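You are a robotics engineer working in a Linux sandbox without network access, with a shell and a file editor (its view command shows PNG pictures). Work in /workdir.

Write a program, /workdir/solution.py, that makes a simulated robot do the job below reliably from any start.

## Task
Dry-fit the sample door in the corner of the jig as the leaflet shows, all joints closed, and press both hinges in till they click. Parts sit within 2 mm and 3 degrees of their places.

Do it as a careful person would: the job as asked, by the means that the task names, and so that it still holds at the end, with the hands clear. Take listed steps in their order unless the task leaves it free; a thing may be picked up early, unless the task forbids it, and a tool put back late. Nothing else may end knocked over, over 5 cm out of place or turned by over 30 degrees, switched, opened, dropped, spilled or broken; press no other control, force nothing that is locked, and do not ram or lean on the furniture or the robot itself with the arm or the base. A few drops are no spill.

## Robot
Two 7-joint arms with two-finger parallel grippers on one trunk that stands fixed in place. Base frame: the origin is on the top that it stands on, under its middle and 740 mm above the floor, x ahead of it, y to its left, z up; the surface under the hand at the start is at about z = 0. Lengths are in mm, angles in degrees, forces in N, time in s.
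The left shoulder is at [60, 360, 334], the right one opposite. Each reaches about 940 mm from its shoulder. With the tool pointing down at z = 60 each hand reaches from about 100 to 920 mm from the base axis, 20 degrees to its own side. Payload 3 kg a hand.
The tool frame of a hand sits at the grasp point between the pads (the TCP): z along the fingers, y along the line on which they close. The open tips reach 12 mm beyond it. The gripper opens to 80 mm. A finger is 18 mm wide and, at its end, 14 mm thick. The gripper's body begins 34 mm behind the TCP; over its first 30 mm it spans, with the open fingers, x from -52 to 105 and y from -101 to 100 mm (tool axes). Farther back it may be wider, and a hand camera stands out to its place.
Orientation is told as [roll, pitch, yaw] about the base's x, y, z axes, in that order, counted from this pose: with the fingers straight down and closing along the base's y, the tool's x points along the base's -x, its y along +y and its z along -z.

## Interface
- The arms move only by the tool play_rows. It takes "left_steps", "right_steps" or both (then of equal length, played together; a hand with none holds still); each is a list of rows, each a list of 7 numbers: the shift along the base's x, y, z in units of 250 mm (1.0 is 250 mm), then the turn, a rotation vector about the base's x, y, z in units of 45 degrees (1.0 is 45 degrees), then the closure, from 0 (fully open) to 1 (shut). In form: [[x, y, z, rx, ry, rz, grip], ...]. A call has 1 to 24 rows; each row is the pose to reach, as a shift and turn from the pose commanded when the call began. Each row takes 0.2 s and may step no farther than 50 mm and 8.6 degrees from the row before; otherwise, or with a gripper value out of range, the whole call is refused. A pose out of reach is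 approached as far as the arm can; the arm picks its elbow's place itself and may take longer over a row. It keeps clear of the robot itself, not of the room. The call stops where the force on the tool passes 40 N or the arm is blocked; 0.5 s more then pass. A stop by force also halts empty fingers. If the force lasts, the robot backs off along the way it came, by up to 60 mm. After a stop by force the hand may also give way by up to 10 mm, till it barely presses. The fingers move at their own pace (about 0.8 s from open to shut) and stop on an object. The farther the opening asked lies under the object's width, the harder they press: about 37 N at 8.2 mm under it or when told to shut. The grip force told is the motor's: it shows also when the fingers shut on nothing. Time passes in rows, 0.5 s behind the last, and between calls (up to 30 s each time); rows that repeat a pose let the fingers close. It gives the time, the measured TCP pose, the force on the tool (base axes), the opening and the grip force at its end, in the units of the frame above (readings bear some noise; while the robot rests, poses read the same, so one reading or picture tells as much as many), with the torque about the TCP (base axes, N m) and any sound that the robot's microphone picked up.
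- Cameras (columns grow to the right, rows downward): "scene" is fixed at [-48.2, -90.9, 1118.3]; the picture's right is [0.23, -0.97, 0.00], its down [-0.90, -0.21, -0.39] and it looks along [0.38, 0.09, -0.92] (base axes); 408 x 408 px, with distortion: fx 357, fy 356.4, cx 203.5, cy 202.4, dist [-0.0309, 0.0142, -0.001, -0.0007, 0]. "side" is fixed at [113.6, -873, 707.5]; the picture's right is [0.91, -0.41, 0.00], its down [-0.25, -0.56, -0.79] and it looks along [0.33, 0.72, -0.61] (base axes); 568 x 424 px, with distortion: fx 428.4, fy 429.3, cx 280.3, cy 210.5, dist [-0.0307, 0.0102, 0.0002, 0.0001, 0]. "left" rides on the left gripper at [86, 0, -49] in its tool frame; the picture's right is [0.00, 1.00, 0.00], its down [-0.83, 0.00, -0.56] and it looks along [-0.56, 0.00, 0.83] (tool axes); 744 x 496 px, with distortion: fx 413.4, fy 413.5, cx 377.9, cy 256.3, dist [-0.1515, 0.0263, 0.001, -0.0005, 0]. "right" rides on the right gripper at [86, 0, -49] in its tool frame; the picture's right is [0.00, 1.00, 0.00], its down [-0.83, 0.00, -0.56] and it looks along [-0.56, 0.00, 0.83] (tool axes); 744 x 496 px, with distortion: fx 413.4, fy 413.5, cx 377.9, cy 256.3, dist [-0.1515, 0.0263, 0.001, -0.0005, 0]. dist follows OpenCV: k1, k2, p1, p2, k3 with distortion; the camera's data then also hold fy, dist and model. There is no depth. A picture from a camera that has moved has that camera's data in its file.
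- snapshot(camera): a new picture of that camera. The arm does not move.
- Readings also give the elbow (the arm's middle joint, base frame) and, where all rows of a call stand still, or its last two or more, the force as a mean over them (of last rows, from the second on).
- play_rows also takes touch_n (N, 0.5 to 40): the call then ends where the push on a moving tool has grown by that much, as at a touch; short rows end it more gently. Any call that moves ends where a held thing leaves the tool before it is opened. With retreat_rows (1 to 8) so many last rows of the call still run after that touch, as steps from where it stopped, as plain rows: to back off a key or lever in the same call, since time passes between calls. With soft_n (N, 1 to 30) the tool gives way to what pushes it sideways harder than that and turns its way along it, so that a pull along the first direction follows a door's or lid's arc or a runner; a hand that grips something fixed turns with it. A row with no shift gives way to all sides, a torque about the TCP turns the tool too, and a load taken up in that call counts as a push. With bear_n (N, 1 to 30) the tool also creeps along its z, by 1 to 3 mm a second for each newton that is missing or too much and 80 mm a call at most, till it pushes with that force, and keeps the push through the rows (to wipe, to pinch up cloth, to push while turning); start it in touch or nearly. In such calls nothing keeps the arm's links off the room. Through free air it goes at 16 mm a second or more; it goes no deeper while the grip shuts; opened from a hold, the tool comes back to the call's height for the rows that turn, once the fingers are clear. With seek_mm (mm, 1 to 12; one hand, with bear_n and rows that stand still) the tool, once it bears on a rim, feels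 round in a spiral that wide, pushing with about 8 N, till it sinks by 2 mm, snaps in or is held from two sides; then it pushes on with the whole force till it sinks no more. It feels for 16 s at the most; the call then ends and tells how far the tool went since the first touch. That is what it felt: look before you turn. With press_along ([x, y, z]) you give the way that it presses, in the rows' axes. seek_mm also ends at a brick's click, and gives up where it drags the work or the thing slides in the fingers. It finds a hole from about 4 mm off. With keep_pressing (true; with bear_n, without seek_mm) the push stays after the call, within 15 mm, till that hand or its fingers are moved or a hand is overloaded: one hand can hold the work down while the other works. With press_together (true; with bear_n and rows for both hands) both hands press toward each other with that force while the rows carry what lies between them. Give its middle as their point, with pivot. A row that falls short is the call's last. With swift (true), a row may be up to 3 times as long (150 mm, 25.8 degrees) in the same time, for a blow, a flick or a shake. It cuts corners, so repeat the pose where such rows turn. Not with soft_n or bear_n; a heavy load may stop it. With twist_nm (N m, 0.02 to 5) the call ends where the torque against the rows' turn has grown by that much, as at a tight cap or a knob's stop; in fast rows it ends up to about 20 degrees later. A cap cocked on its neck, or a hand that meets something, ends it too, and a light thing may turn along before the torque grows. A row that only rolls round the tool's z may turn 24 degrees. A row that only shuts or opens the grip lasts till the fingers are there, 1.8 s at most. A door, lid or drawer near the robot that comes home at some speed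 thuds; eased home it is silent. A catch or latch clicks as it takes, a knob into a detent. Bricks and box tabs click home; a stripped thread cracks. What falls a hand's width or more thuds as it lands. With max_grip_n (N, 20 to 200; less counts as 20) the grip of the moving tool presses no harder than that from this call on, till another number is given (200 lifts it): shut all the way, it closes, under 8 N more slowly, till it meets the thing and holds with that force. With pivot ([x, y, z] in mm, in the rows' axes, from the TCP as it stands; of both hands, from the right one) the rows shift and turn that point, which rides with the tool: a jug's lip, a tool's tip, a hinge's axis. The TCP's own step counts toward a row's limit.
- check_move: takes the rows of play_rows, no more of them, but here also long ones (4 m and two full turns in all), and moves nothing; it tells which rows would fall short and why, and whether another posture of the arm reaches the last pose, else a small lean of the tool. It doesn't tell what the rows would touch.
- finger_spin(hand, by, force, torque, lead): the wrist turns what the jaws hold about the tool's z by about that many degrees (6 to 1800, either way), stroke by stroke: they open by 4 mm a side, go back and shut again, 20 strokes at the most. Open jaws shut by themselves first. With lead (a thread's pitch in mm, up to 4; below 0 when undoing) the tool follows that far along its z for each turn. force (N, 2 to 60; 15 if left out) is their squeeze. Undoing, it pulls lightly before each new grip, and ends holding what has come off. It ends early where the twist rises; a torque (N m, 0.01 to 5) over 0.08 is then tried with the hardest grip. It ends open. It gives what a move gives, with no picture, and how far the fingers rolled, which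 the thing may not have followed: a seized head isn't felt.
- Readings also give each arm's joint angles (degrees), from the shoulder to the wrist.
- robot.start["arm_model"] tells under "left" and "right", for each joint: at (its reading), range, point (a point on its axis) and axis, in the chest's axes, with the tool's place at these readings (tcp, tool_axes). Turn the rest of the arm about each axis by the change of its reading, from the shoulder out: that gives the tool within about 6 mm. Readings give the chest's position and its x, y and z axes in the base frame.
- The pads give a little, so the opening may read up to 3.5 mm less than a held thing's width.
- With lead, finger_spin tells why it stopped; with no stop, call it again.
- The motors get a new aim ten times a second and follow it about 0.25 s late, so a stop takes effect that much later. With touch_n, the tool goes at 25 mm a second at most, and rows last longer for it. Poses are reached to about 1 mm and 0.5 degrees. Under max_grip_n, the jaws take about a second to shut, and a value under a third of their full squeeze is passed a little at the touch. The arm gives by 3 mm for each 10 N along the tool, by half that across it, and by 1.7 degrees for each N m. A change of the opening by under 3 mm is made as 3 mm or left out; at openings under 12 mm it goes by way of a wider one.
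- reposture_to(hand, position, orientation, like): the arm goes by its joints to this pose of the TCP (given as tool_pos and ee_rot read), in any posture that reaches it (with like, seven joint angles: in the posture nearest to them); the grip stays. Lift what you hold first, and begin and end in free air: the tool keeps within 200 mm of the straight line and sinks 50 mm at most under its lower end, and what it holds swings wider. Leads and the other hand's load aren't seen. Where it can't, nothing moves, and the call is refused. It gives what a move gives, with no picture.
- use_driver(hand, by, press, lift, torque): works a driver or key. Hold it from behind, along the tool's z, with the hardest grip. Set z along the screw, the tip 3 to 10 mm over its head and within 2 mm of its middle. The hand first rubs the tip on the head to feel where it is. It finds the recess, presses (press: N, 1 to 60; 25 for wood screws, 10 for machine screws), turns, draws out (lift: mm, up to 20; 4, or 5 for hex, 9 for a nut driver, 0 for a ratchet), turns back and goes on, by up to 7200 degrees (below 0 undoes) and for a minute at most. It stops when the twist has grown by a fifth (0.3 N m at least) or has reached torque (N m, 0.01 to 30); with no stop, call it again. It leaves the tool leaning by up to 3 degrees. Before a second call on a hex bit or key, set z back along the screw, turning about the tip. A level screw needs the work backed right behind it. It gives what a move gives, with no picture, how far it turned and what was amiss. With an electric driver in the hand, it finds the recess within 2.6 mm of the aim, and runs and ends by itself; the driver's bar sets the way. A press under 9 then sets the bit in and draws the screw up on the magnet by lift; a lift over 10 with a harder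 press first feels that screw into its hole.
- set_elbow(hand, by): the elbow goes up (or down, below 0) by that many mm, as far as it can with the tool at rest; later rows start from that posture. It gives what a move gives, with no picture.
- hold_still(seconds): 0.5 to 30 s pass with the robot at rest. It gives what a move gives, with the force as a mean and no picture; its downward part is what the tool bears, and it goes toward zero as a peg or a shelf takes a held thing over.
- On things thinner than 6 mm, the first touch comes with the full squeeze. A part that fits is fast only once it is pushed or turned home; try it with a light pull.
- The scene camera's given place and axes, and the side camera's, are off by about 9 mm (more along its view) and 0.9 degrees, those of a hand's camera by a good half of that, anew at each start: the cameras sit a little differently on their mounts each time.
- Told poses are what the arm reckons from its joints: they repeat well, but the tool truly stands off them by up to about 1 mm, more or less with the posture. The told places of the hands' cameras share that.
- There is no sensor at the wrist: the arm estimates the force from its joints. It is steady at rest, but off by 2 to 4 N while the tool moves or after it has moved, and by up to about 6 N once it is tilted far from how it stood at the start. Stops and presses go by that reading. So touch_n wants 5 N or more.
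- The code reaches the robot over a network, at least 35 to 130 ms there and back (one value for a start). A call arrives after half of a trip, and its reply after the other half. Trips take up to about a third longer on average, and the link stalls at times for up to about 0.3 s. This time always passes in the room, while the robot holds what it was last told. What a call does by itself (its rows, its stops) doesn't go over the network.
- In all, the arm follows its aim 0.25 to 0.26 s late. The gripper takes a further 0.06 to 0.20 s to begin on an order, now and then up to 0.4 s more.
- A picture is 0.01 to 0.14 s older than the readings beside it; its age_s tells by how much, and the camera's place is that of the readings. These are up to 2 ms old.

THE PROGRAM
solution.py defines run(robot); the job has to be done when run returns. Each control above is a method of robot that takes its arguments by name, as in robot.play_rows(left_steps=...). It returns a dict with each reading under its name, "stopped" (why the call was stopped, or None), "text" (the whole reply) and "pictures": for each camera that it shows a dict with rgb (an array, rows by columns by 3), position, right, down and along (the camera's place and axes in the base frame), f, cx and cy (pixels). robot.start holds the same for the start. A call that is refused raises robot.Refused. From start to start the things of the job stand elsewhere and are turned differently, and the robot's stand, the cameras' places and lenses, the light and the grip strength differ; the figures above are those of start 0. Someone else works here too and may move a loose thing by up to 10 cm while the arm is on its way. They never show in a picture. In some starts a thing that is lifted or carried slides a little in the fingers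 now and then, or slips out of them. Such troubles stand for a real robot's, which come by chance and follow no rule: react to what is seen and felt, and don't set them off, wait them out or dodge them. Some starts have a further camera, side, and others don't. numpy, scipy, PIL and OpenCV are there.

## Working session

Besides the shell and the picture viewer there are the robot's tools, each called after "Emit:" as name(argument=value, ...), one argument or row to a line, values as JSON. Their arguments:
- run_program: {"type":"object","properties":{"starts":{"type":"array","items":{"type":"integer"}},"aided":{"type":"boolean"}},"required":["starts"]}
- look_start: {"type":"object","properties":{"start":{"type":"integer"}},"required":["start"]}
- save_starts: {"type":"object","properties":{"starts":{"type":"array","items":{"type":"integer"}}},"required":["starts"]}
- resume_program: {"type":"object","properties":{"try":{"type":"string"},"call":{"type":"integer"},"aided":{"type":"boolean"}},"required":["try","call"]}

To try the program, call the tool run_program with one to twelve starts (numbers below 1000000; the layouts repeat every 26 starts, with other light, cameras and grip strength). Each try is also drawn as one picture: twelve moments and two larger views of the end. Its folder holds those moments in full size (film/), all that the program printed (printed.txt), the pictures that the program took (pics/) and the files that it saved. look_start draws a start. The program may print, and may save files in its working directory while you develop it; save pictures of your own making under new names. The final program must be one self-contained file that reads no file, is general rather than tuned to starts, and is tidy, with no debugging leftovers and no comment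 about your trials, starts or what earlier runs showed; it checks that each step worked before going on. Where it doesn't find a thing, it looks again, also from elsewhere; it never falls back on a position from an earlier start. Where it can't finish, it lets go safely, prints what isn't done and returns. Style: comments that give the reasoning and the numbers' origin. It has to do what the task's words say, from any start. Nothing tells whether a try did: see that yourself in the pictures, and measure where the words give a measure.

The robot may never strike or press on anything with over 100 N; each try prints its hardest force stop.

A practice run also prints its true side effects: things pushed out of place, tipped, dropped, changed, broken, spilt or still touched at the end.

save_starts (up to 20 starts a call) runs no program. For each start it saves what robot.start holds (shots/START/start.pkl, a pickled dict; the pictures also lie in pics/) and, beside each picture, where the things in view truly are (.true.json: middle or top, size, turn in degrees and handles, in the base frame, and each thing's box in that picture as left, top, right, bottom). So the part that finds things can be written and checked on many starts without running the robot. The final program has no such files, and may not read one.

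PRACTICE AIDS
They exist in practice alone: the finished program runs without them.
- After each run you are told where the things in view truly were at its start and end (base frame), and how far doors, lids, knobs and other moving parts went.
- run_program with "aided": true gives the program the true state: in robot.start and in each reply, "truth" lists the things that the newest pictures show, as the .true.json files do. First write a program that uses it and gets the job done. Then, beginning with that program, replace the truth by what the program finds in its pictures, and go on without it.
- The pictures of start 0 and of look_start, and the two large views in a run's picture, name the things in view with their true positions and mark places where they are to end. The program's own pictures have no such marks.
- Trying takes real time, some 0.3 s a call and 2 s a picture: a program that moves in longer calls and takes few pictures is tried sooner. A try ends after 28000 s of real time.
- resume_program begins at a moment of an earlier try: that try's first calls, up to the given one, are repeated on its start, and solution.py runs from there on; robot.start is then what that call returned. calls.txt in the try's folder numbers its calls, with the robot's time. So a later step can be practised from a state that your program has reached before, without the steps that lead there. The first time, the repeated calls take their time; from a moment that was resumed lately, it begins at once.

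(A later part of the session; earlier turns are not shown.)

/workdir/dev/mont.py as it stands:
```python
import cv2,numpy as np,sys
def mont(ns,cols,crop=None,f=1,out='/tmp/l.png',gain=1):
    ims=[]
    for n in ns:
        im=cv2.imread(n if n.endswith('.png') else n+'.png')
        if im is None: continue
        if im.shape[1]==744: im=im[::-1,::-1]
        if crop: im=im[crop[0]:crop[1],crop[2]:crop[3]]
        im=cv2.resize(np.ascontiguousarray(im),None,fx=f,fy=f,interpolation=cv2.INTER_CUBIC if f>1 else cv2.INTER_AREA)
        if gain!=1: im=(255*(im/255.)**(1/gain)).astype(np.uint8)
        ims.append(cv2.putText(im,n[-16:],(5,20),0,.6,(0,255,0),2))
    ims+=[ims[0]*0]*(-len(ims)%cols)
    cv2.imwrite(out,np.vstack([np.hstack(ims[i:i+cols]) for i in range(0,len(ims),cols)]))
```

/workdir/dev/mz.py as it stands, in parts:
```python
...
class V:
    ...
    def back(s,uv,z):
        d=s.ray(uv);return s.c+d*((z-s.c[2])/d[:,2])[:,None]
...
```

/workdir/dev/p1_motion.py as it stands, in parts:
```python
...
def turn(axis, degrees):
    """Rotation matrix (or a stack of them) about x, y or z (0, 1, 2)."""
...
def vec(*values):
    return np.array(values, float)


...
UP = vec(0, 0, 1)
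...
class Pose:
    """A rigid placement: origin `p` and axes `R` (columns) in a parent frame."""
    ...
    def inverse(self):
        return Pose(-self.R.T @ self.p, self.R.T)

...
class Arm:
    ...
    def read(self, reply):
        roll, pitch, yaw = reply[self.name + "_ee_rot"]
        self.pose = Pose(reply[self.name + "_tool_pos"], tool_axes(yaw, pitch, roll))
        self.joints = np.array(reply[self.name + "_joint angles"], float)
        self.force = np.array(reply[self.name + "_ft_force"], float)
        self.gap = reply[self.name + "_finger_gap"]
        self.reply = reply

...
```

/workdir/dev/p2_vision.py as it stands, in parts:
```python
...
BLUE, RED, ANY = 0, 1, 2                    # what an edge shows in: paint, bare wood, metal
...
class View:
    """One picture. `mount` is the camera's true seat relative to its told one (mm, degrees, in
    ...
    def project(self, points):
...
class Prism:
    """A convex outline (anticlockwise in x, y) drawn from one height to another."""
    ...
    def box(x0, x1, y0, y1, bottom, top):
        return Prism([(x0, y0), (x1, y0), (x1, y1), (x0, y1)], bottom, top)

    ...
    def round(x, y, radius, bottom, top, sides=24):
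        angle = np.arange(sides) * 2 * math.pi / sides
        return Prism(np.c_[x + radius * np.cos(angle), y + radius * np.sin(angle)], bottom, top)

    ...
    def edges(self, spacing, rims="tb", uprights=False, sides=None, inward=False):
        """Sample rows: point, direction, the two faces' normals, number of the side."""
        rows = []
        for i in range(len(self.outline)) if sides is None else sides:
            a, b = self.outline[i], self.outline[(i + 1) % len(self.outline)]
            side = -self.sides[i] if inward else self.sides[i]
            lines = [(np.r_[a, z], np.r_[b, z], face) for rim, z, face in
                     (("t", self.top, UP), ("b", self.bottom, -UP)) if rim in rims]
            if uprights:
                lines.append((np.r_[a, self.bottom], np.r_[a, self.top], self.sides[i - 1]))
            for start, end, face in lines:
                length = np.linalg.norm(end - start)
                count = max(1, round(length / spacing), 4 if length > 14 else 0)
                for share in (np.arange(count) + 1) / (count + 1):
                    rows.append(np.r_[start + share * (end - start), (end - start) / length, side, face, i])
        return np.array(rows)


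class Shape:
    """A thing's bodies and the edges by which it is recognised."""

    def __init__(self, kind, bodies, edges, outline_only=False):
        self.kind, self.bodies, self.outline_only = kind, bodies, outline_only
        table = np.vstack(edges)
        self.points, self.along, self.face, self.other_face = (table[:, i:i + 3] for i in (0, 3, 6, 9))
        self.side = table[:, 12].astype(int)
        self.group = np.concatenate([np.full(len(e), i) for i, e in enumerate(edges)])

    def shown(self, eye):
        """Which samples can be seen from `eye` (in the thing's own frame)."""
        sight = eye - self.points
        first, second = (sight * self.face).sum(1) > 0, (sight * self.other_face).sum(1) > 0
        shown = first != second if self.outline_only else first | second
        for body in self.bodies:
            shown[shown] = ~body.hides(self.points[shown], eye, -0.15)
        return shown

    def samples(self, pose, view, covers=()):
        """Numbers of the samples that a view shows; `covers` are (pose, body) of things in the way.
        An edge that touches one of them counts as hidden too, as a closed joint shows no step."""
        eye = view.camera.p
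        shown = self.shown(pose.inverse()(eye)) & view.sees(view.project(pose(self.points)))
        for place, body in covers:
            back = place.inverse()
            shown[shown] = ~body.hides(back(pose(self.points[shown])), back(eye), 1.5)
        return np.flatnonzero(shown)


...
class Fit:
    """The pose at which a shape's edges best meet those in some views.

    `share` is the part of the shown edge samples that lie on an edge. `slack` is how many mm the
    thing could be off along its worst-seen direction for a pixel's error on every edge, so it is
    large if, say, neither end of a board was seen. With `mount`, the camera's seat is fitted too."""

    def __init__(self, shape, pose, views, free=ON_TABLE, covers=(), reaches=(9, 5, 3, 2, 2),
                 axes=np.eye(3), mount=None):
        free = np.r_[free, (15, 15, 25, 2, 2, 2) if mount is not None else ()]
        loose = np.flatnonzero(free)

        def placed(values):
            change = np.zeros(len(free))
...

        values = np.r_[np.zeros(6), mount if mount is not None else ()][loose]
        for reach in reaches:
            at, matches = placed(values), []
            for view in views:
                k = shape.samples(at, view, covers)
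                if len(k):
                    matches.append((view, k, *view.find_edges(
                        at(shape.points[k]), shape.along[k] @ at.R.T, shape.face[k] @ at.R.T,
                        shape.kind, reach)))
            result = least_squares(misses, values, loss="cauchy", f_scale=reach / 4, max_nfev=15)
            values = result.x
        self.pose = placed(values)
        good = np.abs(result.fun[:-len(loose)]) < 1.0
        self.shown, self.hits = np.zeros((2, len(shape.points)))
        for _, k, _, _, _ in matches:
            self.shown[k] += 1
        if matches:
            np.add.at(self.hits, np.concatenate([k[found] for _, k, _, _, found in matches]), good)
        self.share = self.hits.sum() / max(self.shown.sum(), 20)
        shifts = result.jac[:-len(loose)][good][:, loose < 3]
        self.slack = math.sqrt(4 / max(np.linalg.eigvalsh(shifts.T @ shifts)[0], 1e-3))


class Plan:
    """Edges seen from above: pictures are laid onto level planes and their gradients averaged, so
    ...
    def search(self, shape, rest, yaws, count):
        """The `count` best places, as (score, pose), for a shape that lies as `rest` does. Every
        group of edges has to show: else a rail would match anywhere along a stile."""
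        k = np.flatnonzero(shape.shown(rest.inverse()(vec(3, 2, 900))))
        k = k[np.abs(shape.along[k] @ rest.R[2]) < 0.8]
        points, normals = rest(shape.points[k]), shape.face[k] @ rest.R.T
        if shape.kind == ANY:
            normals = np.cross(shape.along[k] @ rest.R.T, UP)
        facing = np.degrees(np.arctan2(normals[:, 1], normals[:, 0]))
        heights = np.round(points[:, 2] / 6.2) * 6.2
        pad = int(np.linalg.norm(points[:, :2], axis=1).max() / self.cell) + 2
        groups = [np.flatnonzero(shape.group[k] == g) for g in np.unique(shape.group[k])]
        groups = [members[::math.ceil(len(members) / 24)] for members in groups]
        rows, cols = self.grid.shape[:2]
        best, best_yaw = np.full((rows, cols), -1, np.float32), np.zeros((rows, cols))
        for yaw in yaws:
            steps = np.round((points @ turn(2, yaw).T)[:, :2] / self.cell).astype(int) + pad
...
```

```bash
cd /workdir; cat > dev/off.py <<'E'
import sys,pickle,glob,json,os,time
exec(''.join(open(f'/workdir/dev/{n}.py').read() for n in ('p0_head','p1_motion','p2_vision')+(('p3_things',) if glob.glob('/workdir/dev/p3_things.py') else ())))
np.set_printoptions(suppress=True,precision=2,linewidth=160)
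class FakeArm:
    def __init__(s,pic,gap=80):
        u,_,vt=np.linalg.svd(np.c_[pic['right'],pic['down'],pic['along']])
        cam=Pose(pic['position'],u@vt);seat=Pose(CAMERA_AT,np.c_[(0,1,0),(-.827,0,-.562),(-.562,0,.827)])
        s.pose=cam*seat.inverse();s.gap=gap
def load(f,mounts,n=None,gap=80):
    pic,o=pickle.load(open(f,'rb'));b=os.path.basename(f)
    n=n or o.get('arm') or ('left' if b.startswith(('parts','stile','rail','g')) or (b[0]=='l' and b[1].isdigit()) else 'right')
    return View(pic,mounts[n],FakeArm(pic,o.get('gap',gap)))
def draw(v,items,f=2,crop=None,covers=()):
    im=cv2.resize(np.clip(255*(v.rgb/255)**.8,0,255).astype(np.uint8),None,fx=f,fy=f,interpolation=cv2.INTER_CUBIC);allp=[]
    for shape,pose in items:
        k=shape.samples(pose,v,covers);px=v.project(pose(shape.points[k]));allp+=list(px)
        for x,y in px: cv2.circle(im,(int((x+.5)*f),int((y+.5)*f)),1,(0,255,0),-1)
    if crop:
        c=(np.mean(allp,0)*f).astype(int) if allp else (0,0);im=np.pad(im,((crop,crop),(crop,crop),(0,0)))[c[1]:c[1]+2*crop,c[0]:c[0]+2*crop]
    return np.ascontiguousarray(im[::-1,::-1,::-1])
def tile(ims,cols,out='/tmp/l.png'):
    ims=list(ims)+[ims[0]*0]*(-len(ims)%cols);cv2.imwrite(out,np.vstack([np.hstack(ims[i:i+cols]) for i in range(0,len(ims),cols)]))
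E
ls runs/004_start0 runs/007_start0 runs/005_start0 runs/006_start14; time python3 /tmp/a.py
```

```text
runs/004_start0:
calls.txt
film
film.png
h1.pkl
h1.png
h2.pkl
h2.png
jig.pkl
jig.png
leaf.pkl
leaf.png
leaf00.pkl
leaf00.png
leaf01.pkl
leaf01.png
leaf02.pkl
leaf02.png
leaf10.pkl
leaf10.png
leaf11.pkl
leaf11.png
leaf12.pkl
leaf12.png
leaf20.pkl
leaf20.png
leaf21.pkl
leaf21.png
leaf22.pkl
leaf22.png
parts.pkl
parts.png
pics
printed.txt
rail.pkl
rail.png
slats.pkl
slats.png
solution.py
stile.pkl
stile.png

runs/005_start0:
calls.txt
film
film.png
g0.pkl
g0.png
g1.pkl
g1.png
g2.pkl
g2.png
g3.pkl
g3.png
g4.pkl
g4.png
g5.pkl
g5.png
l26.pkl
l26.png
l27.pkl
l27.png
l28.pkl
l28.png
l29.pkl
l29.png
l30.pkl
l30.png
l31.pkl
l31.png
l32.pkl
l32.png
l33.pkl
l33.png
l34.pkl
l34.png
l35.pkl
l35.png
l36.pkl
l36.png
pics
printed.txt
r00.pkl
r00.png
r01.pkl
r01.png
r02.pkl
r02.png
r03.pkl
r03.png
r04.pkl
r04.png
r05.pkl
r05.png
r06.pkl
r06.png
r07.pkl
r07.png
r08.pkl
r08.png
r09.pkl
r09.png
r10.pkl
r10.png
r11.pkl
r11.png
r12.pkl
r12.png
r13.pkl
r13.png
r14.pkl
r14.png
r15.pkl
r15.png
r16.pkl
r16.png
r17.pkl
r17.png
r18.pkl
r18.png
r19.pkl
r19.png
r20.pkl
r20.png
r21.pkl
r21.png
r22.pkl
r22.png
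r23.pkl
r23.png
r24.pkl
r24.png
r25.pkl
r25.png
solution.py

runs/006_start14:
calls.txt
film
film.png
pics
printed.txt
solution.py

runs/007_start0:
calls.txt
film
film.png
g1.pkl
g1.png
g2.pkl
g2.png
g3.pkl
g3.png
l00.pkl
l00.png
l01.pkl
l01.png
l02.pkl
l02.png
l03.pkl
l03.png
l04.pkl
l04.png
l05.pkl
l05.png
l06.pkl
l06.png
l07.pkl
l07.png
l08.pkl
l08.png
l09.pkl
l09.png
l10.pkl
l10.png
l12.pkl
l12.png
l13.pkl
l13.png
l15.pkl
l15.png
l28.pkl
l28.png
pics
printed.txt
r16.pkl
r16.png
r17.pkl
r17.png
r18.pkl
r18.png
r19.pkl
r19.png
r20.pkl
r20.png
r21.pkl
r21.png
r22.pkl
r22.png
r23.pkl
r23.png
r24.pkl
r24.png
r25.pkl
r25.png
r26.pkl
r26.png
r27.pkl
r27.png
solution.py
0.47125 [ 582.84 -468.18   17.41]
0.38321255164553036 {'aw': 8.7, 'ay0': 4.6, 'ay1': 18.9, 'az0': 13.0, 'az1': 70.1, 'cr': 17.4, 'cd': 11.5, 'fx': 31.8, 'fy0': -14.4, 'fy1': 18.0, 'ft': 0.7, 'fxt': 16.3, 'fys': 3.3, 'dr': 4.0, 'dl': 11.1, 'lw': 6.9, 'ly0': 3.1, 'ly1': 13.2} [ 583.07 -467.77   16.93] [106.87  -0.1  142.08]
slat [ 404.98 -386.04   18.  ] -91.92 1.0 0.56 L 208.82 W 39.5
slat [ 334.87 -385.09   18.  ] -93.0 0.94 0.8 L 208.48 W 39.27
rail [459.38 382.73  19.  ] 0.57 0.56 0.25 L 143.25 W 57.2
stile [334.98 184.01  19.  ] -0.99 0.66 0.45 L 304.71 W 57.18
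real	0m9.041s
user	0m13.617s
sys	0m0.132s
```

View /tmp/l.png

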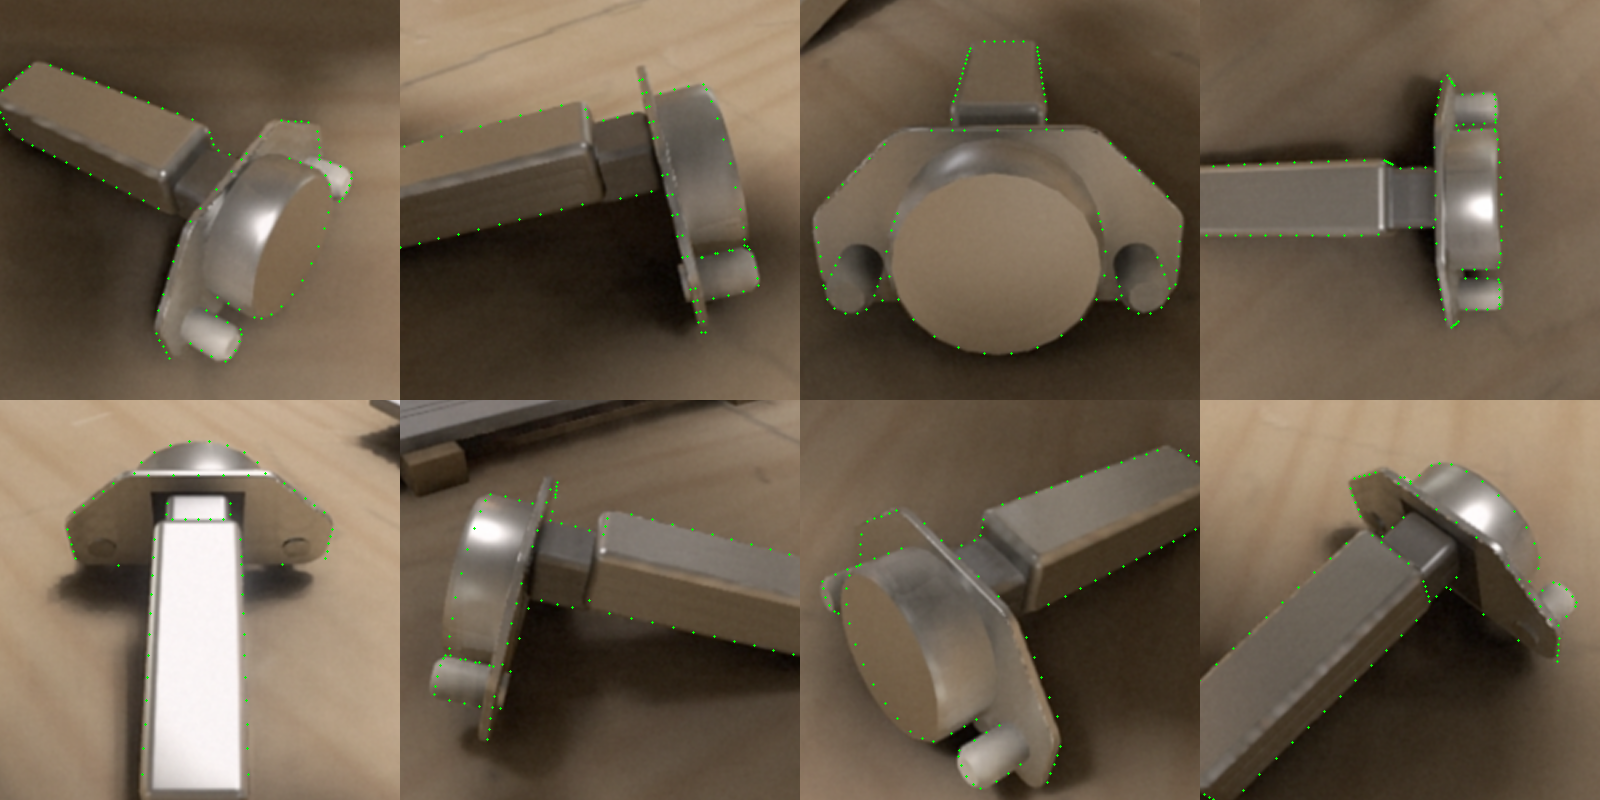

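```bash
cd /workdir; python3 - <<'E'
import json
t=json.load(open('shots/0/pics/000_scene.true.json')) if __import__('os').path.exists('shots/0/pics/000_scene.true.json') else None
print(json.dumps(t)[:4500])
E
ls shots/0/pics; cat runs/007_start0/printed.txt | tail -5 | cut -c1-600; cat dev/calib0.py
```

```text
{"time_s": 0.0, "things": [{"name": "bored stile", "centre": [335.0, 184.0, 10.0], "size": [305.0, 57.0, 19.0], "yaw": -1.0, "tilt": 0, "foot_top_z": [0.0, 19.0], "box": [128, 166, 173, 255]}, {"name": "door rail", "centre": [240.0, 395.0, 10.0], "size": [161.0, 57.0, 19.0], "yaw": -6.0, "tilt": 0, "foot_top_z": [0.0, 19.0], "box": [63, 197, 100, 245]}, {"name": "door rail", "centre": [460.0, 382.0, 10.0], "size": [161.0, 57.0, 19.0], "yaw": 0.0, "tilt": 0, "foot_top_z": [0.0, 19.0], "box": [92, 143, 122, 186]}, {"name": "plain stile", "centre": [380.0, 303.0, 10.0], "size": [305.0, 57.0, 19.0], "yaw": 0.0, "tilt": 0, "foot_top_z": [0.0, 19.0], "box": [98, 148, 144, 234]}, {"name": "beaded slat", "centre": [265.0, -380.0, 15.0], "size": [209.0, 40.0, 6.0], "yaw": -92.0, "tilt": 0, "foot_top_z": [12.0, 18.0], "box": [285, 251, 354, 282]}, {"name": "beaded slat", "centre": [335.0, -385.0, 15.0], "size": [209.0, 40.0, 6.0], "yaw": -93.0, "tilt": 0, "foot_top_z": [12.0, 18.0], "box": [290, 231, 357, 260]}, {"name": "beaded slat", "centre": [405.0, -386.0, 15.0], "size": [209.0, 40.0, 6.0], "yaw": -92.0, "tilt": 0, "foot_top_z": [12.0, 18.0], "box": [293, 212, 359, 239]}, {"name": "beaded slat", "centre": [475.0, -391.0, 15.0], "size": [209.0, 40.0, 6.0], "yaw": -93.0, "tilt": 0, "foot_top_z": [12.0, 18.0], "box": [298, 193, 362, 220]}, {"name": "cup hinge", "centre": [623.0, -334.0, 9.0], "size": [64.0, 36.0, 83.0], "yaw": -67.0, "tilt": 107, "foot_top_z": [-20.0,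 38.0], "box": [306, 152, 324, 177]}, {"name": "cup hinge", "centre": [601.0, -446.0, 9.0], "size": [64.0, 36.0, 83.0], "yaw": 142.0, "tilt": 107, "foot_top_z": [-20.0, 38.0], "box": [338, 167, 363, 190]}, {"name": "leaflet", "centre": [642.0, -49.0, 133.0], "size": [420.0, 193.0, 265.0], "yaw": -90.0, "tilt": 0, "foot_top_z": [0.0, 265.0], "box": [175, 74, 320, 181]}, {"name": "slat rest", "centre": [370.0, -384.0, 6.0], "size": [148.0, 264.0, 12.0], "yaw": -93.0, "tilt": 0, "foot_top_z": [0.0, 12.0], "box": [294, 194, 351, 282]}, {"name": "toe kick clip", "centre": [495.0, -621.0, 14.0], "size": [42.0, 46.0, 28.0], "yaw": -96.0, "tilt": 0, "foot_top_z": [0.0, 28.0], "box": [390, 208, 407, 225]}, {"name": "leg mount", "centre": [387.0, -622.0, 28.0], "size": [84.0, 48.0, 40.0], "yaw": 0.0, "tilt": 0, "foot_top_z": [8.0, 48.0]}, {"name": "toe kick clip", "centre": [496.0, -702.0, 14.0], "size": [42.0, 46.0, 28.0], "yaw": -82.0, "tilt": 0, "foot_top_z": [0.0, 28.0]}, {"name": "leg mount", "centre": [387.0, -702.0, 28.0], "size": [84.0, 48.0, 40.0], "yaw": 0.0, "tilt": 0, "foot_top_z": [8.0, 48.0]}]}
000_left.json
000_left.png
000_left.true.json
000_right.json
000_right.png
000_right.true.json
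000_scene.json
000_scene.png
000_scene.true.json
000_side.json
000_side.png
000_side.true.json
25 1.5 t162 aim [ 741.1 -380.5  287.8] d [-0.9 -1.   0.4] rot [-0.2, -15.9, 130.0] F [-0.3, -1.0, -0.8] gap 80.0 J [-7, 34, 3, 76, 10, 82, -137]  
26 4.1 t168 aim [ 538.9 -450.   332.6] d [-0.1  0.5  0.4] rot [0.0, -15.9, 0.1] F [-0.7, -1.6, 2.2] gap 80.0 J [-19, -18, 8, 142, 8, 40, -17]  
27 1.9 t171 aim [ 588.3 -414.3  332.6] d [ 0.8  0.  -0.6] rot [0.0, -16.0, -40.2] F [-1.2, -1.0, 1.2] gap 80.0 J [-16, -9, 12, 132, -11, 44, 43]  
28 3.6 t179 aim [400.   25.3 318.2] d [ 0.2 -0.4 -0.2] rot [-0.3, -40.8, -89.8] F [-0.6, 0.3, 0.4] gap 80.0 J [46, -19, -7, 148, 55, 35, -93]  
 t185 aim [ 400. -100.  200.] d [0.5 0.6 0.2] rot [0.1, -0.2, 89.9] F [0.3, -1.6, 1.8] gap 0.0 J [34, -8, 3, 150, 1, 38, -53]  
import sys;sys.path.insert(0,'dev')
from mz import *
def jigpts(p):
    x,y,yaw=p;zb,zf,zt,fw,A,B,a0,a1,b0,b1,b2,b3=12,22,18.6,22,284,335,66,192,87,103,202,218
    P=[];T=[];N=[]
    def box(a0,a1,b0,b1,z,skip=()):
        for k,(s,n) in enumerate([([(a0,b0),(a0,b1)],(-1,0)),([(a1,b0),(a1,b1)],(1,0)),([(a0,b0),(a1,b0)],(0,-1)),([(a0,b1),(a1,b1)],(0,1))]):
            if k in skip:continue
            s=np.array([[*s[0],z],[*s[1],z]],float);d=s[1]-s[0];m=6 if np.linalg.norm(d)<30 else 20
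            P.extend(s[0]+np.linspace(.15,.85,m)[:,None]*d);T.extend([d/np.linalg.norm(d)]*m);N.extend([(*n,0)]*m)
    box(a0,a1,b0,b1,zt);box(a0,a1,b2,b3,zt);box(0,A,0,B,zb,(0,2));box(-fw,0,0,B,zf,(2,3));box(0,A,-fw,0,zf,(0,1))
    R=Rot.from_euler('z',180+yaw,degrees=True).as_matrix()
    return np.array(P)@R.T+[x,y,0],np.array(T)@R.T,np.array(N)@R.T
def calib(vs,p):
  for rng in (12,9,6,4,3,2,2):
    obs=[]
    for v in vs:
        v.he(p[3:]);P,T,N=jigpts(p[:3]);e,n,ok=v.edges(P,T,rng);ok&=((v.c-P)*N).sum(1)<0;obs.append((e,n,ok))
    def res(q):
        r=[];P=jigpts(q[:3])[0]
        for v,(e,n,ok) in zip(vs,obs):
            v.he(q[3:]);r.append(((v.proj(P)-e)*n).sum(1)[ok])
        return np.concatenate(r+[q[3:]*.02])
    o=least_squares(res,p,loss='cauchy',f_scale=rng/4);p=o.x
  print(p.round(2),np.median(abs(o.fun)).round(2));return p
def plane(v,O,ex,ey,w,h,res,step=10):
    "view of the plane through O (centre); ex right, ey up"
    a,b=np.meshgrid(np.arange(-w/2,w/2,res),np.arange(h/2,-h/2,-res));P=np.array(O)+a[...,None]*np.array(ex)+b[...,None]*np.array(ey)
    uv=v.proj(P).astype(np.float32);im=cv2.remap(v.rgb,uv[...,0],uv[...,1],cv2.INTER_CUBIC);im=(255*(im/255.)**.75).astype(np.uint8);g=im.copy()
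    for x in range(-int(w/2//step)*step,int(w/2),step):
        c=int((x+w/2)/res);cv2.line(g,(c,0),(c,9999),(0,255,0));cv2.putText(im,str(x),(c-8,12),0,.35,(0,255,0));cv2.putText(g,str(x),(c-8,12),0,.35,(0,255,0))
    for y in range(-int(h/2//step)*step,int(h/2),step):
        r=int((h/2-y)/res);cv2.line(g,(0,r),(9999,r),(0,255,0));cv2.putText(im,str(y),(0,r+4),0,.35,(0,255,0));cv2.putText(g,str(y),(0,r+4),0,.35,(0,255,0))
    return cv2.addWeighted(im,.75,g,.25,0)[...,::-1]
if __name__=='__main__':
    p=calib([V('runs/007_start0/l%02d.pkl'%i) for i in range(5)],np.array([500,110,0,0,0,0,0,0,0.]));np.save('dev/he0_left.npy',p[3:])
```

View /workdir/start0/pics/000_side.png

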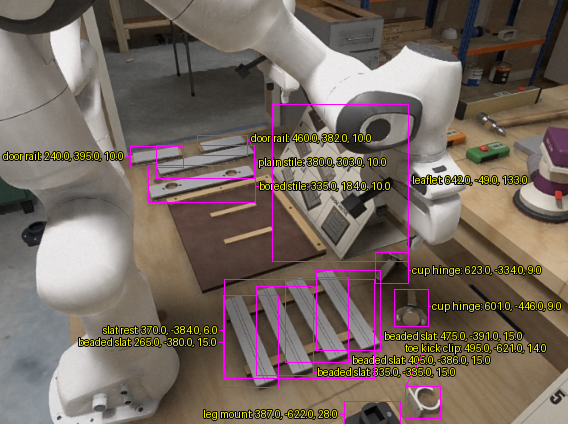

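View /workdir/runs/004_start0/leaf.png

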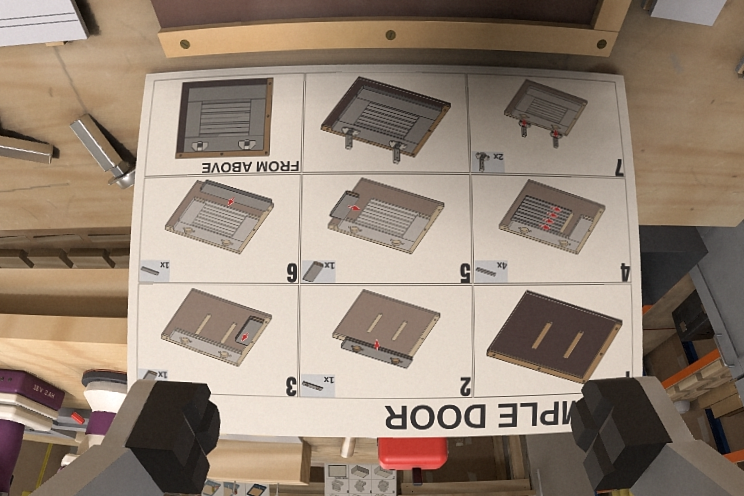

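```bash
cd /workdir; PYTHONPATH=$PYTHONPATH:/workdir/dev python3 -c "
from mont import mont
mont(['runs/007_start0/'+n for n in ('l01','l05','l07','l08','l12')]+['runs/004_start0/slats'],2,gain=1.2)"
```

```text
(no output)
```

View /tmp/l.png

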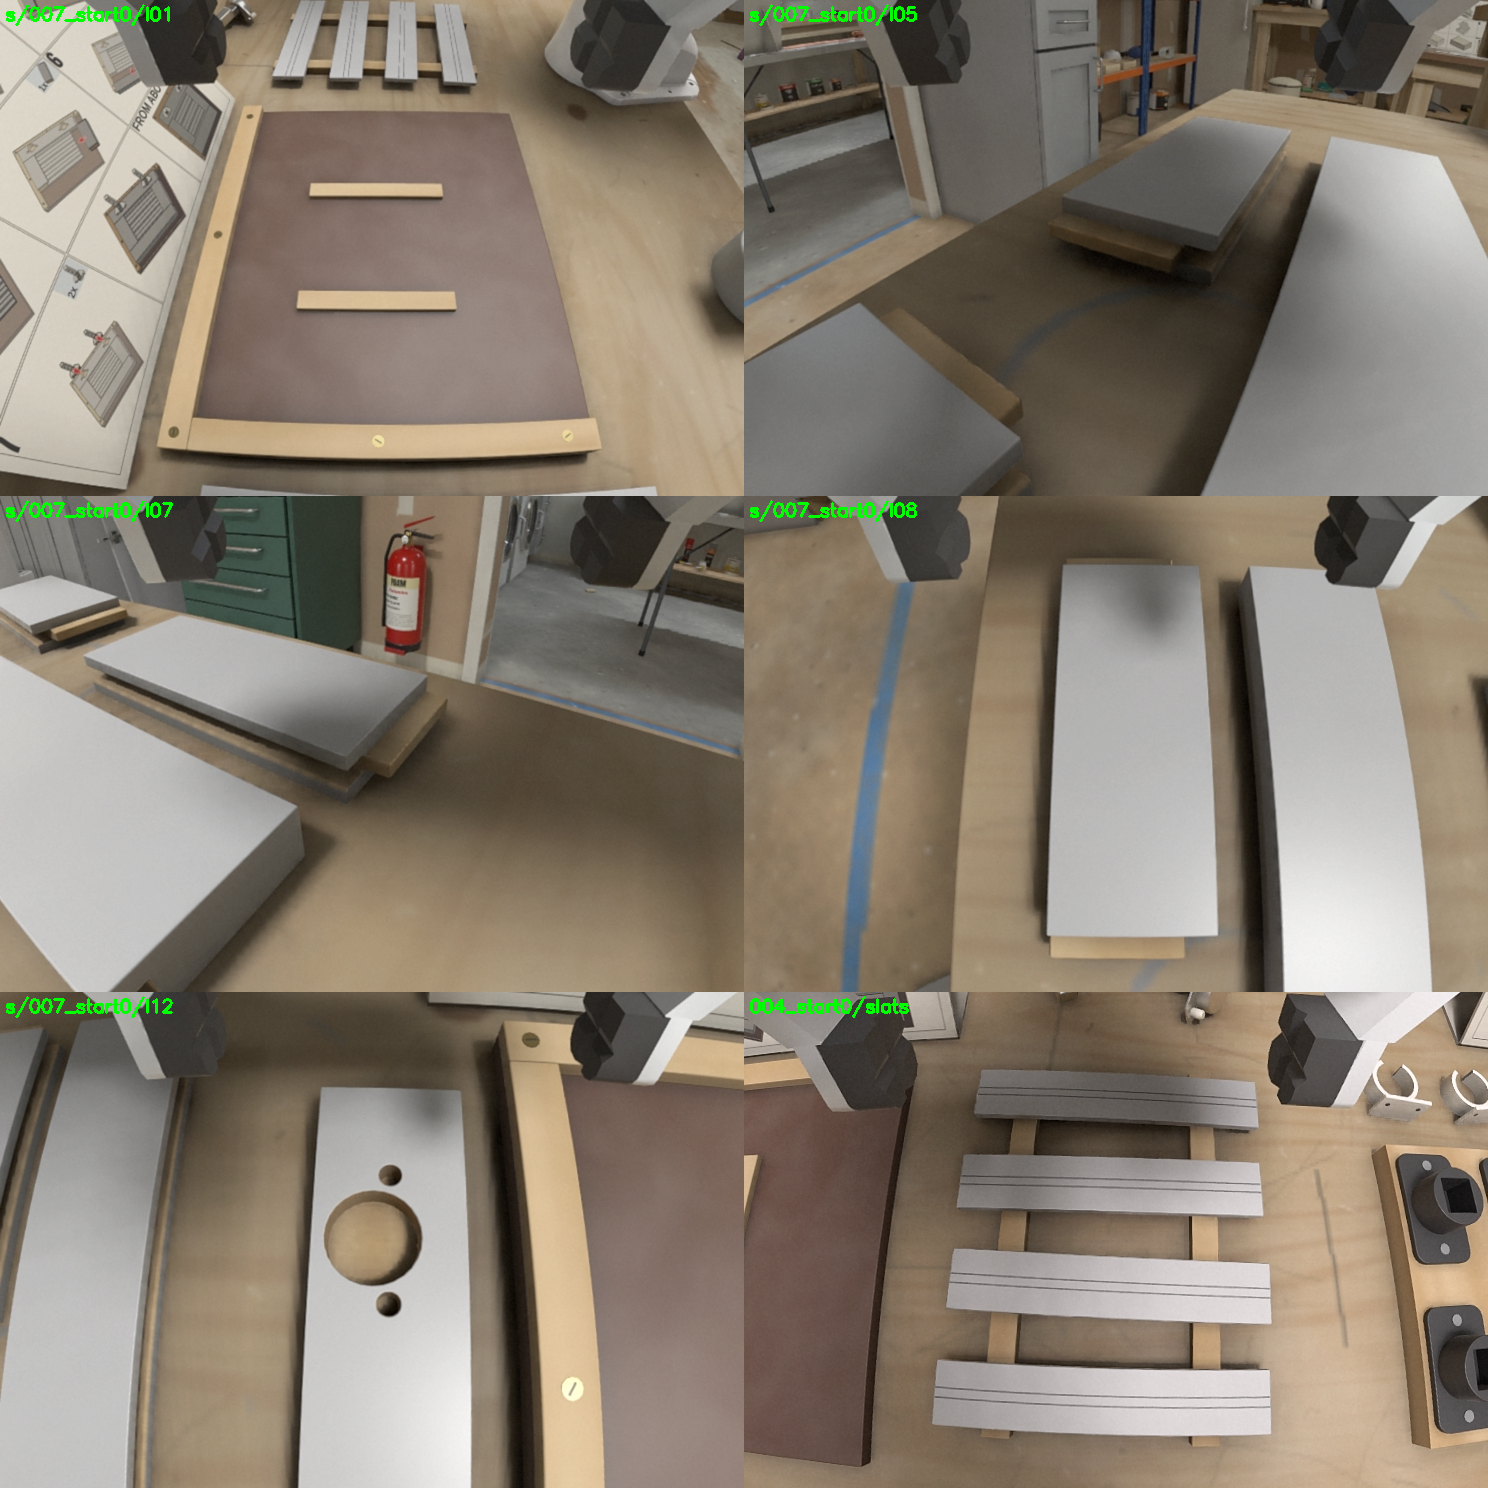

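```bash
cd /workdir; cat > dev/truth.py <<'E'
import json,glob,numpy as np
def things(s):
    out=[]
    for f in sorted(glob.glob(f'/workdir/shots/{s}/pics/*.true.json')):
        for t in json.load(open(f))['things']:
            if not any(u['name']==t['name'] and np.allclose(u['centre'],t['centre'],atol=2) for u in out): out.append(t)
    return out
E
python3 - <<'E'
exec(open('dev/truth.py').read())
import collections
names=collections.Counter()
for s in range(26):
    T=things(s)
    for t in T: names[t['name']]+=1
    f=lambda n:[(int(t['centre'][0]),int(t['centre'][1]),int(t['yaw']))+((t['tilt'],) if n=='cup hinge' and t['tilt']!=107 else ()) for t in T if t['name']==n]
    print(s,'L',f('leaflet'),'H',f('cup hinge'),'B',f('bored stile'),'P',f('plain stile'),'R',f('door rail'),'rest',f('slat rest'))
print(names)
E
```

```text
0 L [(642, -49, -90)] H [(623, -334, -67), (601, -446, 142)] B [(335, 184, -1)] P [(380, 303, 0)] R [(240, 395, -6), (460, 382, 0)] rest [(370, -384, -93)]
1 L [(641, -24, -93)] H [(556, -323, 32), (563, -476, 108)] B [(265, 252, 7)] P [(346, 347, -1)] R [(309, 450, 2), (548, 436, -7)] rest [(312, -346, -114)]
2 L [(654, 3, -90)] H [(632, -293, -148), (643, -467, 57)] B [(360, 254, -7)] P [(332, 346, -1)] R [(288, 431, 3), (564, 408, 108)] rest [(377, -325, -88)]
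3 L [(642, 150, -90)] H [(514, -256, -44), (687, -136, -104)] B [(356, 350, -1)] P [(367, 447, -3)] R [(286, 544, 4), (498, 540, -2)] rest [(299, -233, -106)]
4 L [(647, 95, -90)] H [(507, -369, -75), (579, -194, -65)] B [(332, 349, 4)] P [(404, 439, -2)] R [(146, 525, 21), (492, 548, 3)] rest []
5 L [(642, -11, -91)] H [(594, -414, -54), (628, -285, 151)] B [(363, 244, -4)] P [(395, 341, -5)] R [(302, 441, -5), (534, 429, 0)] rest [(372, -361, -98)]
6 L [(654, 103, -90)] H [(535, -327, -136), (645, -206, 31)] B [(383, 346, 0)] P [(300, 449, 2)] R [(303, 555, 0), (552, 469, -5)] rest [(334, -260, -91)]
7 L [(648, 121, -90)] H [(609, -187, -53), (463, -221, -43)] B [(345, 334, 1)] P [(456, 439, 2)] R [(304, 532, -11), (507, 539, -7)] rest []
8 L [(654, 103, -90)] H [(670, -181, -119), (619, -309, 40)] B [(370, 356, 3)] P [(377, 438, -1)] R [(227, 545, -175), (455, 522, 0)] rest [(310, -249, -63)]
9 L [(604, 103, -90)] H [(528, -204, 149), (552, -338, 158)] B [(310, 357, 0)] P [(300, 435, 2)] R [(193, 535, 0), (558, 482, 108)] rest [(255, -221, -97)]
10 L [(647, 29, -91)] H [(609, -261, -75), (539, -423, -79)] B [(462, 301, -1)] P [(377, 388, -1)] R [(224, 468, -5), (521, 463, 179)] rest []
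11 L [(654, 103, -90)] H [(514, -395, -97), (632, -223, -40)] B [(308, 369, 4)] P [(276, 453, 1)] R [(264, 542, -6), (592, 432, -15)] rest [(316, -248, -99)]
12 L [(654, 3, -90)] H [(592, -255, 39), (554, -327, -23)] B [(370, 249, -1)] P [(377, 347, 3)] R [(312, 437, -7), (617, 366, 77)] rest [(350, -320, -92)]
13 L [(644, 78, -91)] H [(547, -217, 91), (587, -347, 77)] B [(375, 348, 1)] P [(421, 434, 4)] R [(237, 523, 3), (554, 545, -13)] rest []
14 L [(650, 102, -89)] H [(606, -175, 87), (545, -278, 83)] B [(375, 348, 1)] P [(425, 426, 0)] R [(172, 493, 135), (603, 525, -2)] rest [(314, -244, -105)]
15 L [(594, 53, -90)] H [(531, -370, -107), (527, -258, -58)] B [(285, 297, 6)] P [(372, 395, -2)] R [(163, 508, 5), (403, 485, 0)] rest [(304, -297, -106)]
16 L [(654, 103, -90)] H [(622, -181, 123), (490, -364, -179)] B [(376, 336, 3)] P [(385, 449, 0)] R [(238, 531, 5), (616, 460, -89)] rest []
17 L [(645, 95, -89)] H [(639, -182, -102), (504, -210, -124)] B [(320, 343, 1)] P [(478, 445, -2)] R [(284, 548, -1), (463, 541, -2)] rest []
18 L [(641, -17, -92)] H [(597, -422, -102), (656, -305, -105)] B [(319, 241, -176)] P [(350, 351, 8)] R [(272, 460, 4), (591, 367, 103)] rest [(325, -342, -94)]
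19 L [(654, 3, -90)] H [(594, -296, -98), (647, -410, -177)] B [(347, 251, -5)] P [(418, 346, -3)] R [(257, 428, -1), (520, 451, 2)] rest [(346, -345, -72)]
20 L [(604, 103, -90)] H [(467, -276, 175), (575, -181, -102)] B [(310, 336, -1)] P [(283, 437, 2)] R [(208, 537, -5), (405, 541, 11)] rest []
21 L [(654, 103, -90)] H [(495, -147, -70, 0), (637, -265, -154)] B [(350, 349, 0)] P [(293, 428, -1)] R [(312, 529, 9), (557, 510, 21)] rest []
22 L [(643, 101, -90)] H [(611, -328, 88), (515, -188, 116)] B [(353, 350, 1)] P [(409, 425, 0)] R [(228, 519, -12), (414, 513, 9)] rest []
23 L [(654, 503, -90)] H [(521, 46, -164), (608, 184, -98)] B [(333, 758, 1)] P [(431, 848, 1)] R [(175, 858, 10), (506, 952, 0)] rest []
24 L [(645, -6, -89)] H [(683, -300, 47), (622, -467, -36)] B [(361, 247, 1)] P [(382, 326, 0)] R [(293, 412, 2), (477, 409, -1)] rest [(380, -362, -94)]
25 L [(650, 111, -89)] H [(598, -342, 107), (676, -203, -103)] B [(373, 341, -3)] P [(430, 432, 2)] R [(261, 521, 180), (569, 535, 3)] rest []
Counter({'beaded slat': 104, 'door rail': 52, 'cup hinge': 52, 'bored stile': 26, 'plain stile': 26, 'leaflet': 26, 'moisture meter power button': 17, 'battery pack': 16, 'slat rest': 15, 'palm sander switch': 15, 'palm sander': 11, 'sander pad': 11, 'toe kick clip': 10, 'line laser': 10, 'line laser switch': 8, 'moisture meter': 7, 'leg mount': 6, 'laser measure read button': 3, 'bench driver': 1})
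```

```bash
cd /workdir; cat > dev/p3_things.py <<'E'

# ---------------------------------------------------------------------------------------------
# The things. All sizes were measured in calibrated hand-camera pictures.
# ---------------------------------------------------------------------------------------------

# The jig's frame has its origin on the table under the inner corner; x runs along the side
# fence (toward the robot), y along the back fence (to the right).
JIG_TOP, BATTEN_TOP, FENCE_TOP = 12.0, 18.6, 22.0
JIG_BODIES = [Prism.box(66, 192, 87, 103, JIG_TOP, BATTEN_TOP),
              Prism.box(66, 192, 202, 218, JIG_TOP, BATTEN_TOP),
              Prism.box(-22, 0, -22, 335, 0, FENCE_TOP), Prism.box(0, 284, -22, 0, 0, FENCE_TOP),
              Prism.box(0, 284, 0, 335, 0, JIG_TOP)]
# Only edges that stand against what lies behind them are used; the board is darker than the table.
JIG = Shape(RED, JIG_BODIES, [
    JIG_BODIES[0].edges(8, "t"), JIG_BODIES[1].edges(8, "t"),
    JIG_BODIES[2].edges(10, "t", sides=(1,)), JIG_BODIES[3].edges(10, "t", sides=(2,)),
    JIG_BODIES[4].edges(12, "t", sides=(1, 2))], outline_only=True, dark=(4,))

# The leaflet is an A3 card that leans back behind the jig: x along its foot, y up its face.
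LEAFLET_BODY = Prism.box(-210, 210, 0, 297, -1, 0)
LEAFLET = Shape(BLUE, [], [LEAFLET_BODY.edges(10, "t", sides=(side,)) for side in (0, 1, 3)])
LEAFLET_SLOPE = 63.0


class Board:
    """A kind of door part. Its frame lies in the middle of the top face, x along its length,
    with the groove (if it has one) toward -y."""

    def __init__(self, name, length, width, thick, top):
        self.name, self.length, self.width, self.thick = name, length, width, thick
        self.top = top                      # height of the top face where it is laid out
        self.body = Prism.box(-length / 2, length / 2, -width / 2, width / 2, -thick, 0)
        self.shape = Shape(BLUE, [self.body], [self.body.edges(4, "t", sides=(side,)) for side in range(4)])
        self.low, self.high = vec(-length / 2, -width / 2, -thick), vec(length / 2, width / 2, 0)


BORED_STILE = Board("bored stile", 305, 57, 19, 19)
PLAIN_STILE = Board("plain stile", 305, 57, 19, 19)
RAIL = Board("rail", 143, 57, 19, 19)       # without its tenons
SLAT = Board("slat", 209, 39.5, 6, 18)
TENON = 9.0

# A hinge's frame: origin under the flange on the cup's axis, z up its arm, dowels toward -y.
CUP_DEPTH, ARM_WIDTH, ARM_MIDDLE, ARM_TOP = 11.5, 17.4, 11.7, 70.0
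HINGE_BODIES = [
    Prism([(-7.8, 4.6), (7.8, 4.6), (8.7, 5.5), (8.7, 18), (7.8, 18.9), (-7.8, 18.9), (-8.7, 18),
           (-8.7, 5.5)], 13, ARM_TOP),
    Prism([(-31.8, -14.2), (31.8, -14.2), (31.8, 3.3), (16.3, 18), (-16.3, 18), (-31.8, 3.3)], 0, 1),
    Prism.round(0, 0, 17.4, -CUP_DEPTH, 0), Prism.round(-24, -6, 4, -11, 0, 12),
    Prism.round(24, -6, 4, -11, 0, 12), Prism.box(-6.9, 6.9, 3.1, 13.2, 1, 13)]
HINGE = Shape(ANY, HINGE_BODIES, [
    np.vstack([HINGE_BODIES[0].edges(4, "tb", sides=(0, 2, 4, 6)), HINGE_BODIES[0].edges(4, "", True)]),
    np.vstack([HINGE_BODIES[1].edges(4), HINGE_BODIES[5].edges(3, "", True)]),
    np.vstack([body.edges(3.5, "b", True) for body in HINGE_BODIES[2:5]])], outline_only=True)
HINGE_LOW, HINGE_HIGH = vec(-32, -17.4, -CUP_DEPTH), vec(32, 19, ARM_TOP)
# It rests on the cup's rim and the arm's tip, stands on the cup, or lies on the arm's back.
ON_RIM, ON_CUP, ON_BACK = (Pose((0, 0, z), turn(0, tilt)) for z, tilt in ((16.8, 107), (CUP_DEPTH, 0), (18.9, -90)))

# The bores of one hinge, in the frame of the hinge that sits in them.
BORES = Shape(BLUE, [], [Prism.round(x, y, radius, -12, 0, sides).edges(9, "t", inward=True) for x, y, radius, sides
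                         in ((0, 0, 17.75, 48), (-24, -6, 4.35, 12), (24, -6, 4.35, 12))])
SEATS = [Pose((x, 6, 0), np.eye(3)) for x in (-90, 90)]     # on the bored stile
E
python3 - <<'E'
import re
p='/workdir/dev/p2_vision.py';s=open(p).read()
s=s.replace('''    """A thing's bodies and the edges by which it is recognised."""

    def __init__(self, kind, bodies, edges, outline_only=False):''','''    """A thing's bodies and the groups of edges by which it is recognised. The groups named in
    `dark` are darker inside than outside."""

    def __init__(self, kind, bodies, edges, outline_only=False, dark=()):''')
s=s.replace('''        self.side = table[:, 12].astype(int)
        self.group = np.concatenate([np.full(len(e), i) for i, e in enumerate(edges)])
''','''        self.group = np.concatenate([np.full(len(e), i) for i, e in enumerate(edges)])
        self.to_dark = self.face * np.where(np.isin(self.group, dark), -1, 1)[:, None]
''')
s=s.replace('''(end - start) / length, side, face, i])''','''(end - start) / length, side, face])''').replace("the two faces' normals, number of the side.","the two faces' normals.")
s=s.replace("shape.along[k] @ at.R.T, shape.face[k] @ at.R.T,","shape.along[k] @ at.R.T, shape.to_dark[k] @ at.R.T,")
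s=s.replace('''        k = np.flatnonzero(shape.shown(rest.inverse()(vec(3, 2, 900))))
        k = k[np.abs(shape.along[k] @ rest.R[2]) < 0.8]
        points, normals = rest(shape.points[k]), shape.face[k] @ rest.R.T
        if shape.kind == ANY:
            normals = np.cross(shape.along[k] @ rest.R.T, UP)
''','''        k, normals = np.arange(len(shape.points)), shape.to_dark @ rest.R.T
        if shape.kind == ANY:
            k = k[shape.shown(rest.inverse()(vec(3, 2, 900))) & (np.abs(shape.along @ rest.R[2]) < 0.8)]
            normals = np.cross(shape.along[k] @ rest.R.T, UP)
        points = rest(shape.points[k])
''')
s=s.replace('''        self.share = self.hits.sum() / max(self.shown.sum(), 20)
''','''        self.share = self.hits.sum() / max(self.shown.sum(), 20)
        shown, hits = np.bincount(shape.group, self.shown), np.bincount(shape.group, self.hits)
        self.worst = min(hits[shown > 5] / shown[shown > 5], default=0.0)
''')
s=s.replace('''`share` is the part of the shown edge samples that lie on an edge. `slack` is how many mm the
    thing could be off along its worst-seen direction for a pixel's error on every edge, so it is
    large if, say, neither end of a board was seen. With `mount`, the camera's seat is fitted too.''','''`share` is the part of the shown edge samples that lie on an edge, `worst` the same for the
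    poorest group. `slack` is how many mm the thing could be off along its worst-seen direction for
    a pixel's error, so it is large if, say, neither end of a board was seen. With `mount`, the
    camera's seat is fitted too.''')
open(p,'w').write(s)
E
cat > /tmp/b.py <<'E'
exec(open('dev/off.py').read())
ims=[]
for s in range(26):
    st=pickle.load(open(f'shots/{s}/start.pkl','rb'));t=time.time()
    vs=[View(st['pictures'][c],np.zeros(6)) for c in ('scene',)]
    P=Plan(vs,(-50,-900),(900,1000),4.)
    r=P.search(JIG,Pose((0,0,0),np.eye(3)),np.arange(168,193,3),2)
    f=Fit(JIG,r[0][1],vs,reaches=(4,3,2))
    print(s,[(round(a,2),b.p[:2],round(b.yaw)) for a,b in r],f.pose.p[:2],round(f.pose.yaw,1),round(f.share,2),round(f.worst,2),round(time.time()-t,1))
    ims.append(draw(vs[0],[(JIG,f.pose)],1.5,110)[::-1,::-1])
tile(ims,7)
E
python3 /tmp/b.py
```

```text
0 [(0.66, array([506., 104.]), 180), (0.56, array([514.,  92.]), 177)] [512.27 103.3 ] -179.9 1.0 1.0 0.1
1 [(0.64, array([482., 148.]), 180), (0.6, array([470., 156.]), -177)] [480.39 148.59] -179.5 1.0 1.0 0.1
2 [(0.65, array([486., 156.]), 180), (0.54, array([474., 164.]), -177)] [489.64 158.26] -179.7 1.0 1.0 0.1
3 [(0.65, array([498., 244.]), 180), (0.58, array([510., 236.]), 177)] [502.89 245.12] -179.9 1.0 1.0 0.1
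4 [(0.65, array([494., 268.]), 180), (0.58, array([502., 256.]), 177)] [498.23 266.79] 179.9 1.0 1.0 0.1
5 [(0.65, array([510., 188.]), 180), (0.57, array([498., 196.]), -177)] [512.48 188.78] -179.9 1.0 1.0 0.1
6 [(0.29, array([510., 256.]), 180), (0.25, array([498., 264.]), -177)] [505.93 256.29] -179.6 0.68 0.25 0.1
7 [(0.65, array([506., 268.]), 180), (0.62, array([494., 276.]), -177)] [504.88 271.28] -179.4 1.0 1.0 0.1
8 [(0.31, array([478., 292.]), -174), (0.3, array([494., 284.]), -177)] [506.3  281.87] -179.4 0.64 0.0 0.1
9 [(0.65, array([434., 256.]), 180), (0.58, array([422., 264.]), -177)] [436.17 255.69] -179.7 1.0 1.0 0.1
10 [(0.65, array([506., 224.]), 180), (0.58, array([494., 232.]), -177)] [508.14 224.42] -179.8 1.0 1.0 0.1
11 [(0.65, array([506., 272.]), 180), (0.58, array([494., 280.]), -177)] [507.64 271.  ] -179.7 1.0 1.0 0.1
12 [(0.57, array([490., 160.]), 180), (0.49, array([498., 148.]), 177)] [496.14 159.25] -179.9 1.0 1.0 0.1
13 [(0.65, array([490., 264.]), 180), (0.56, array([478., 272.]), -177)] [492.85 266.08] -179.3 1.0 1.0 0.1
14 [(0.63, array([494., 272.]), 180), (0.56, array([482., 280.]), -177)] [494.49 272.06] 180.0 1.0 1.0 0.1
15 [(0.33, array([442., 212.]), 180), (0.29, array([430., 220.]), -177)] [446.08 211.56] 179.5 0.75 0.35 0.1
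16 [(0.6, array([510., 268.]), 180), (0.52, array([522., 260.]), 177)] [518.56 265.76] 179.7 0.8 0.5 0.1
17 [(0.51, array([482., 260.]), -177), (0.51, array([494., 252.]), 180)] [494.65 251.96] 180.0 1.0 1.0 0.1
18 [(0.67, array([466., 152.]), 180), (0.58, array([454., 160.]), -177)] [469.3  153.11] -179.8 1.0 1.0 0.1
19 [(0.64, array([518., 180.]), 180), (0.55, array([526., 168.]), 177)] [519.99 179.18] 180.0 1.0 1.0 0.1
20 [(0.66, array([454., 256.]), 180), (0.61, array([442., 264.]), -177)] [455.56 258.62] -179.5 1.0 1.0 0.1
21 [(0.33, array([486., 264.]), 180), (0.3, array([498., 256.]), 177)] [482.37 268.65] -179.2 0.68 0.25 0.1
22 [(0.16, array([ 450., -140.]), 177), (0.14, array([762., 100.]), 177)] [ 448.   -137.99] 178.5 0.49 0.2 0.1
23 [(0.56, array([522., 680.]), 180), (0.48, array([510., 688.]), -177)] [514.87 681.52] -179.8 0.76 0.44 0.1
24 [(0.45, array([514., 168.]), 180), (0.4, array([502., 176.]), -177)] [514.32 167.63] 179.7 0.94 0.86 0.1
25 [(0.66, array([494., 300.]), 180), (0.61, array([482., 308.]), -177)] [495.19 302.41] -179.5 1.0 1.0 0.1
```

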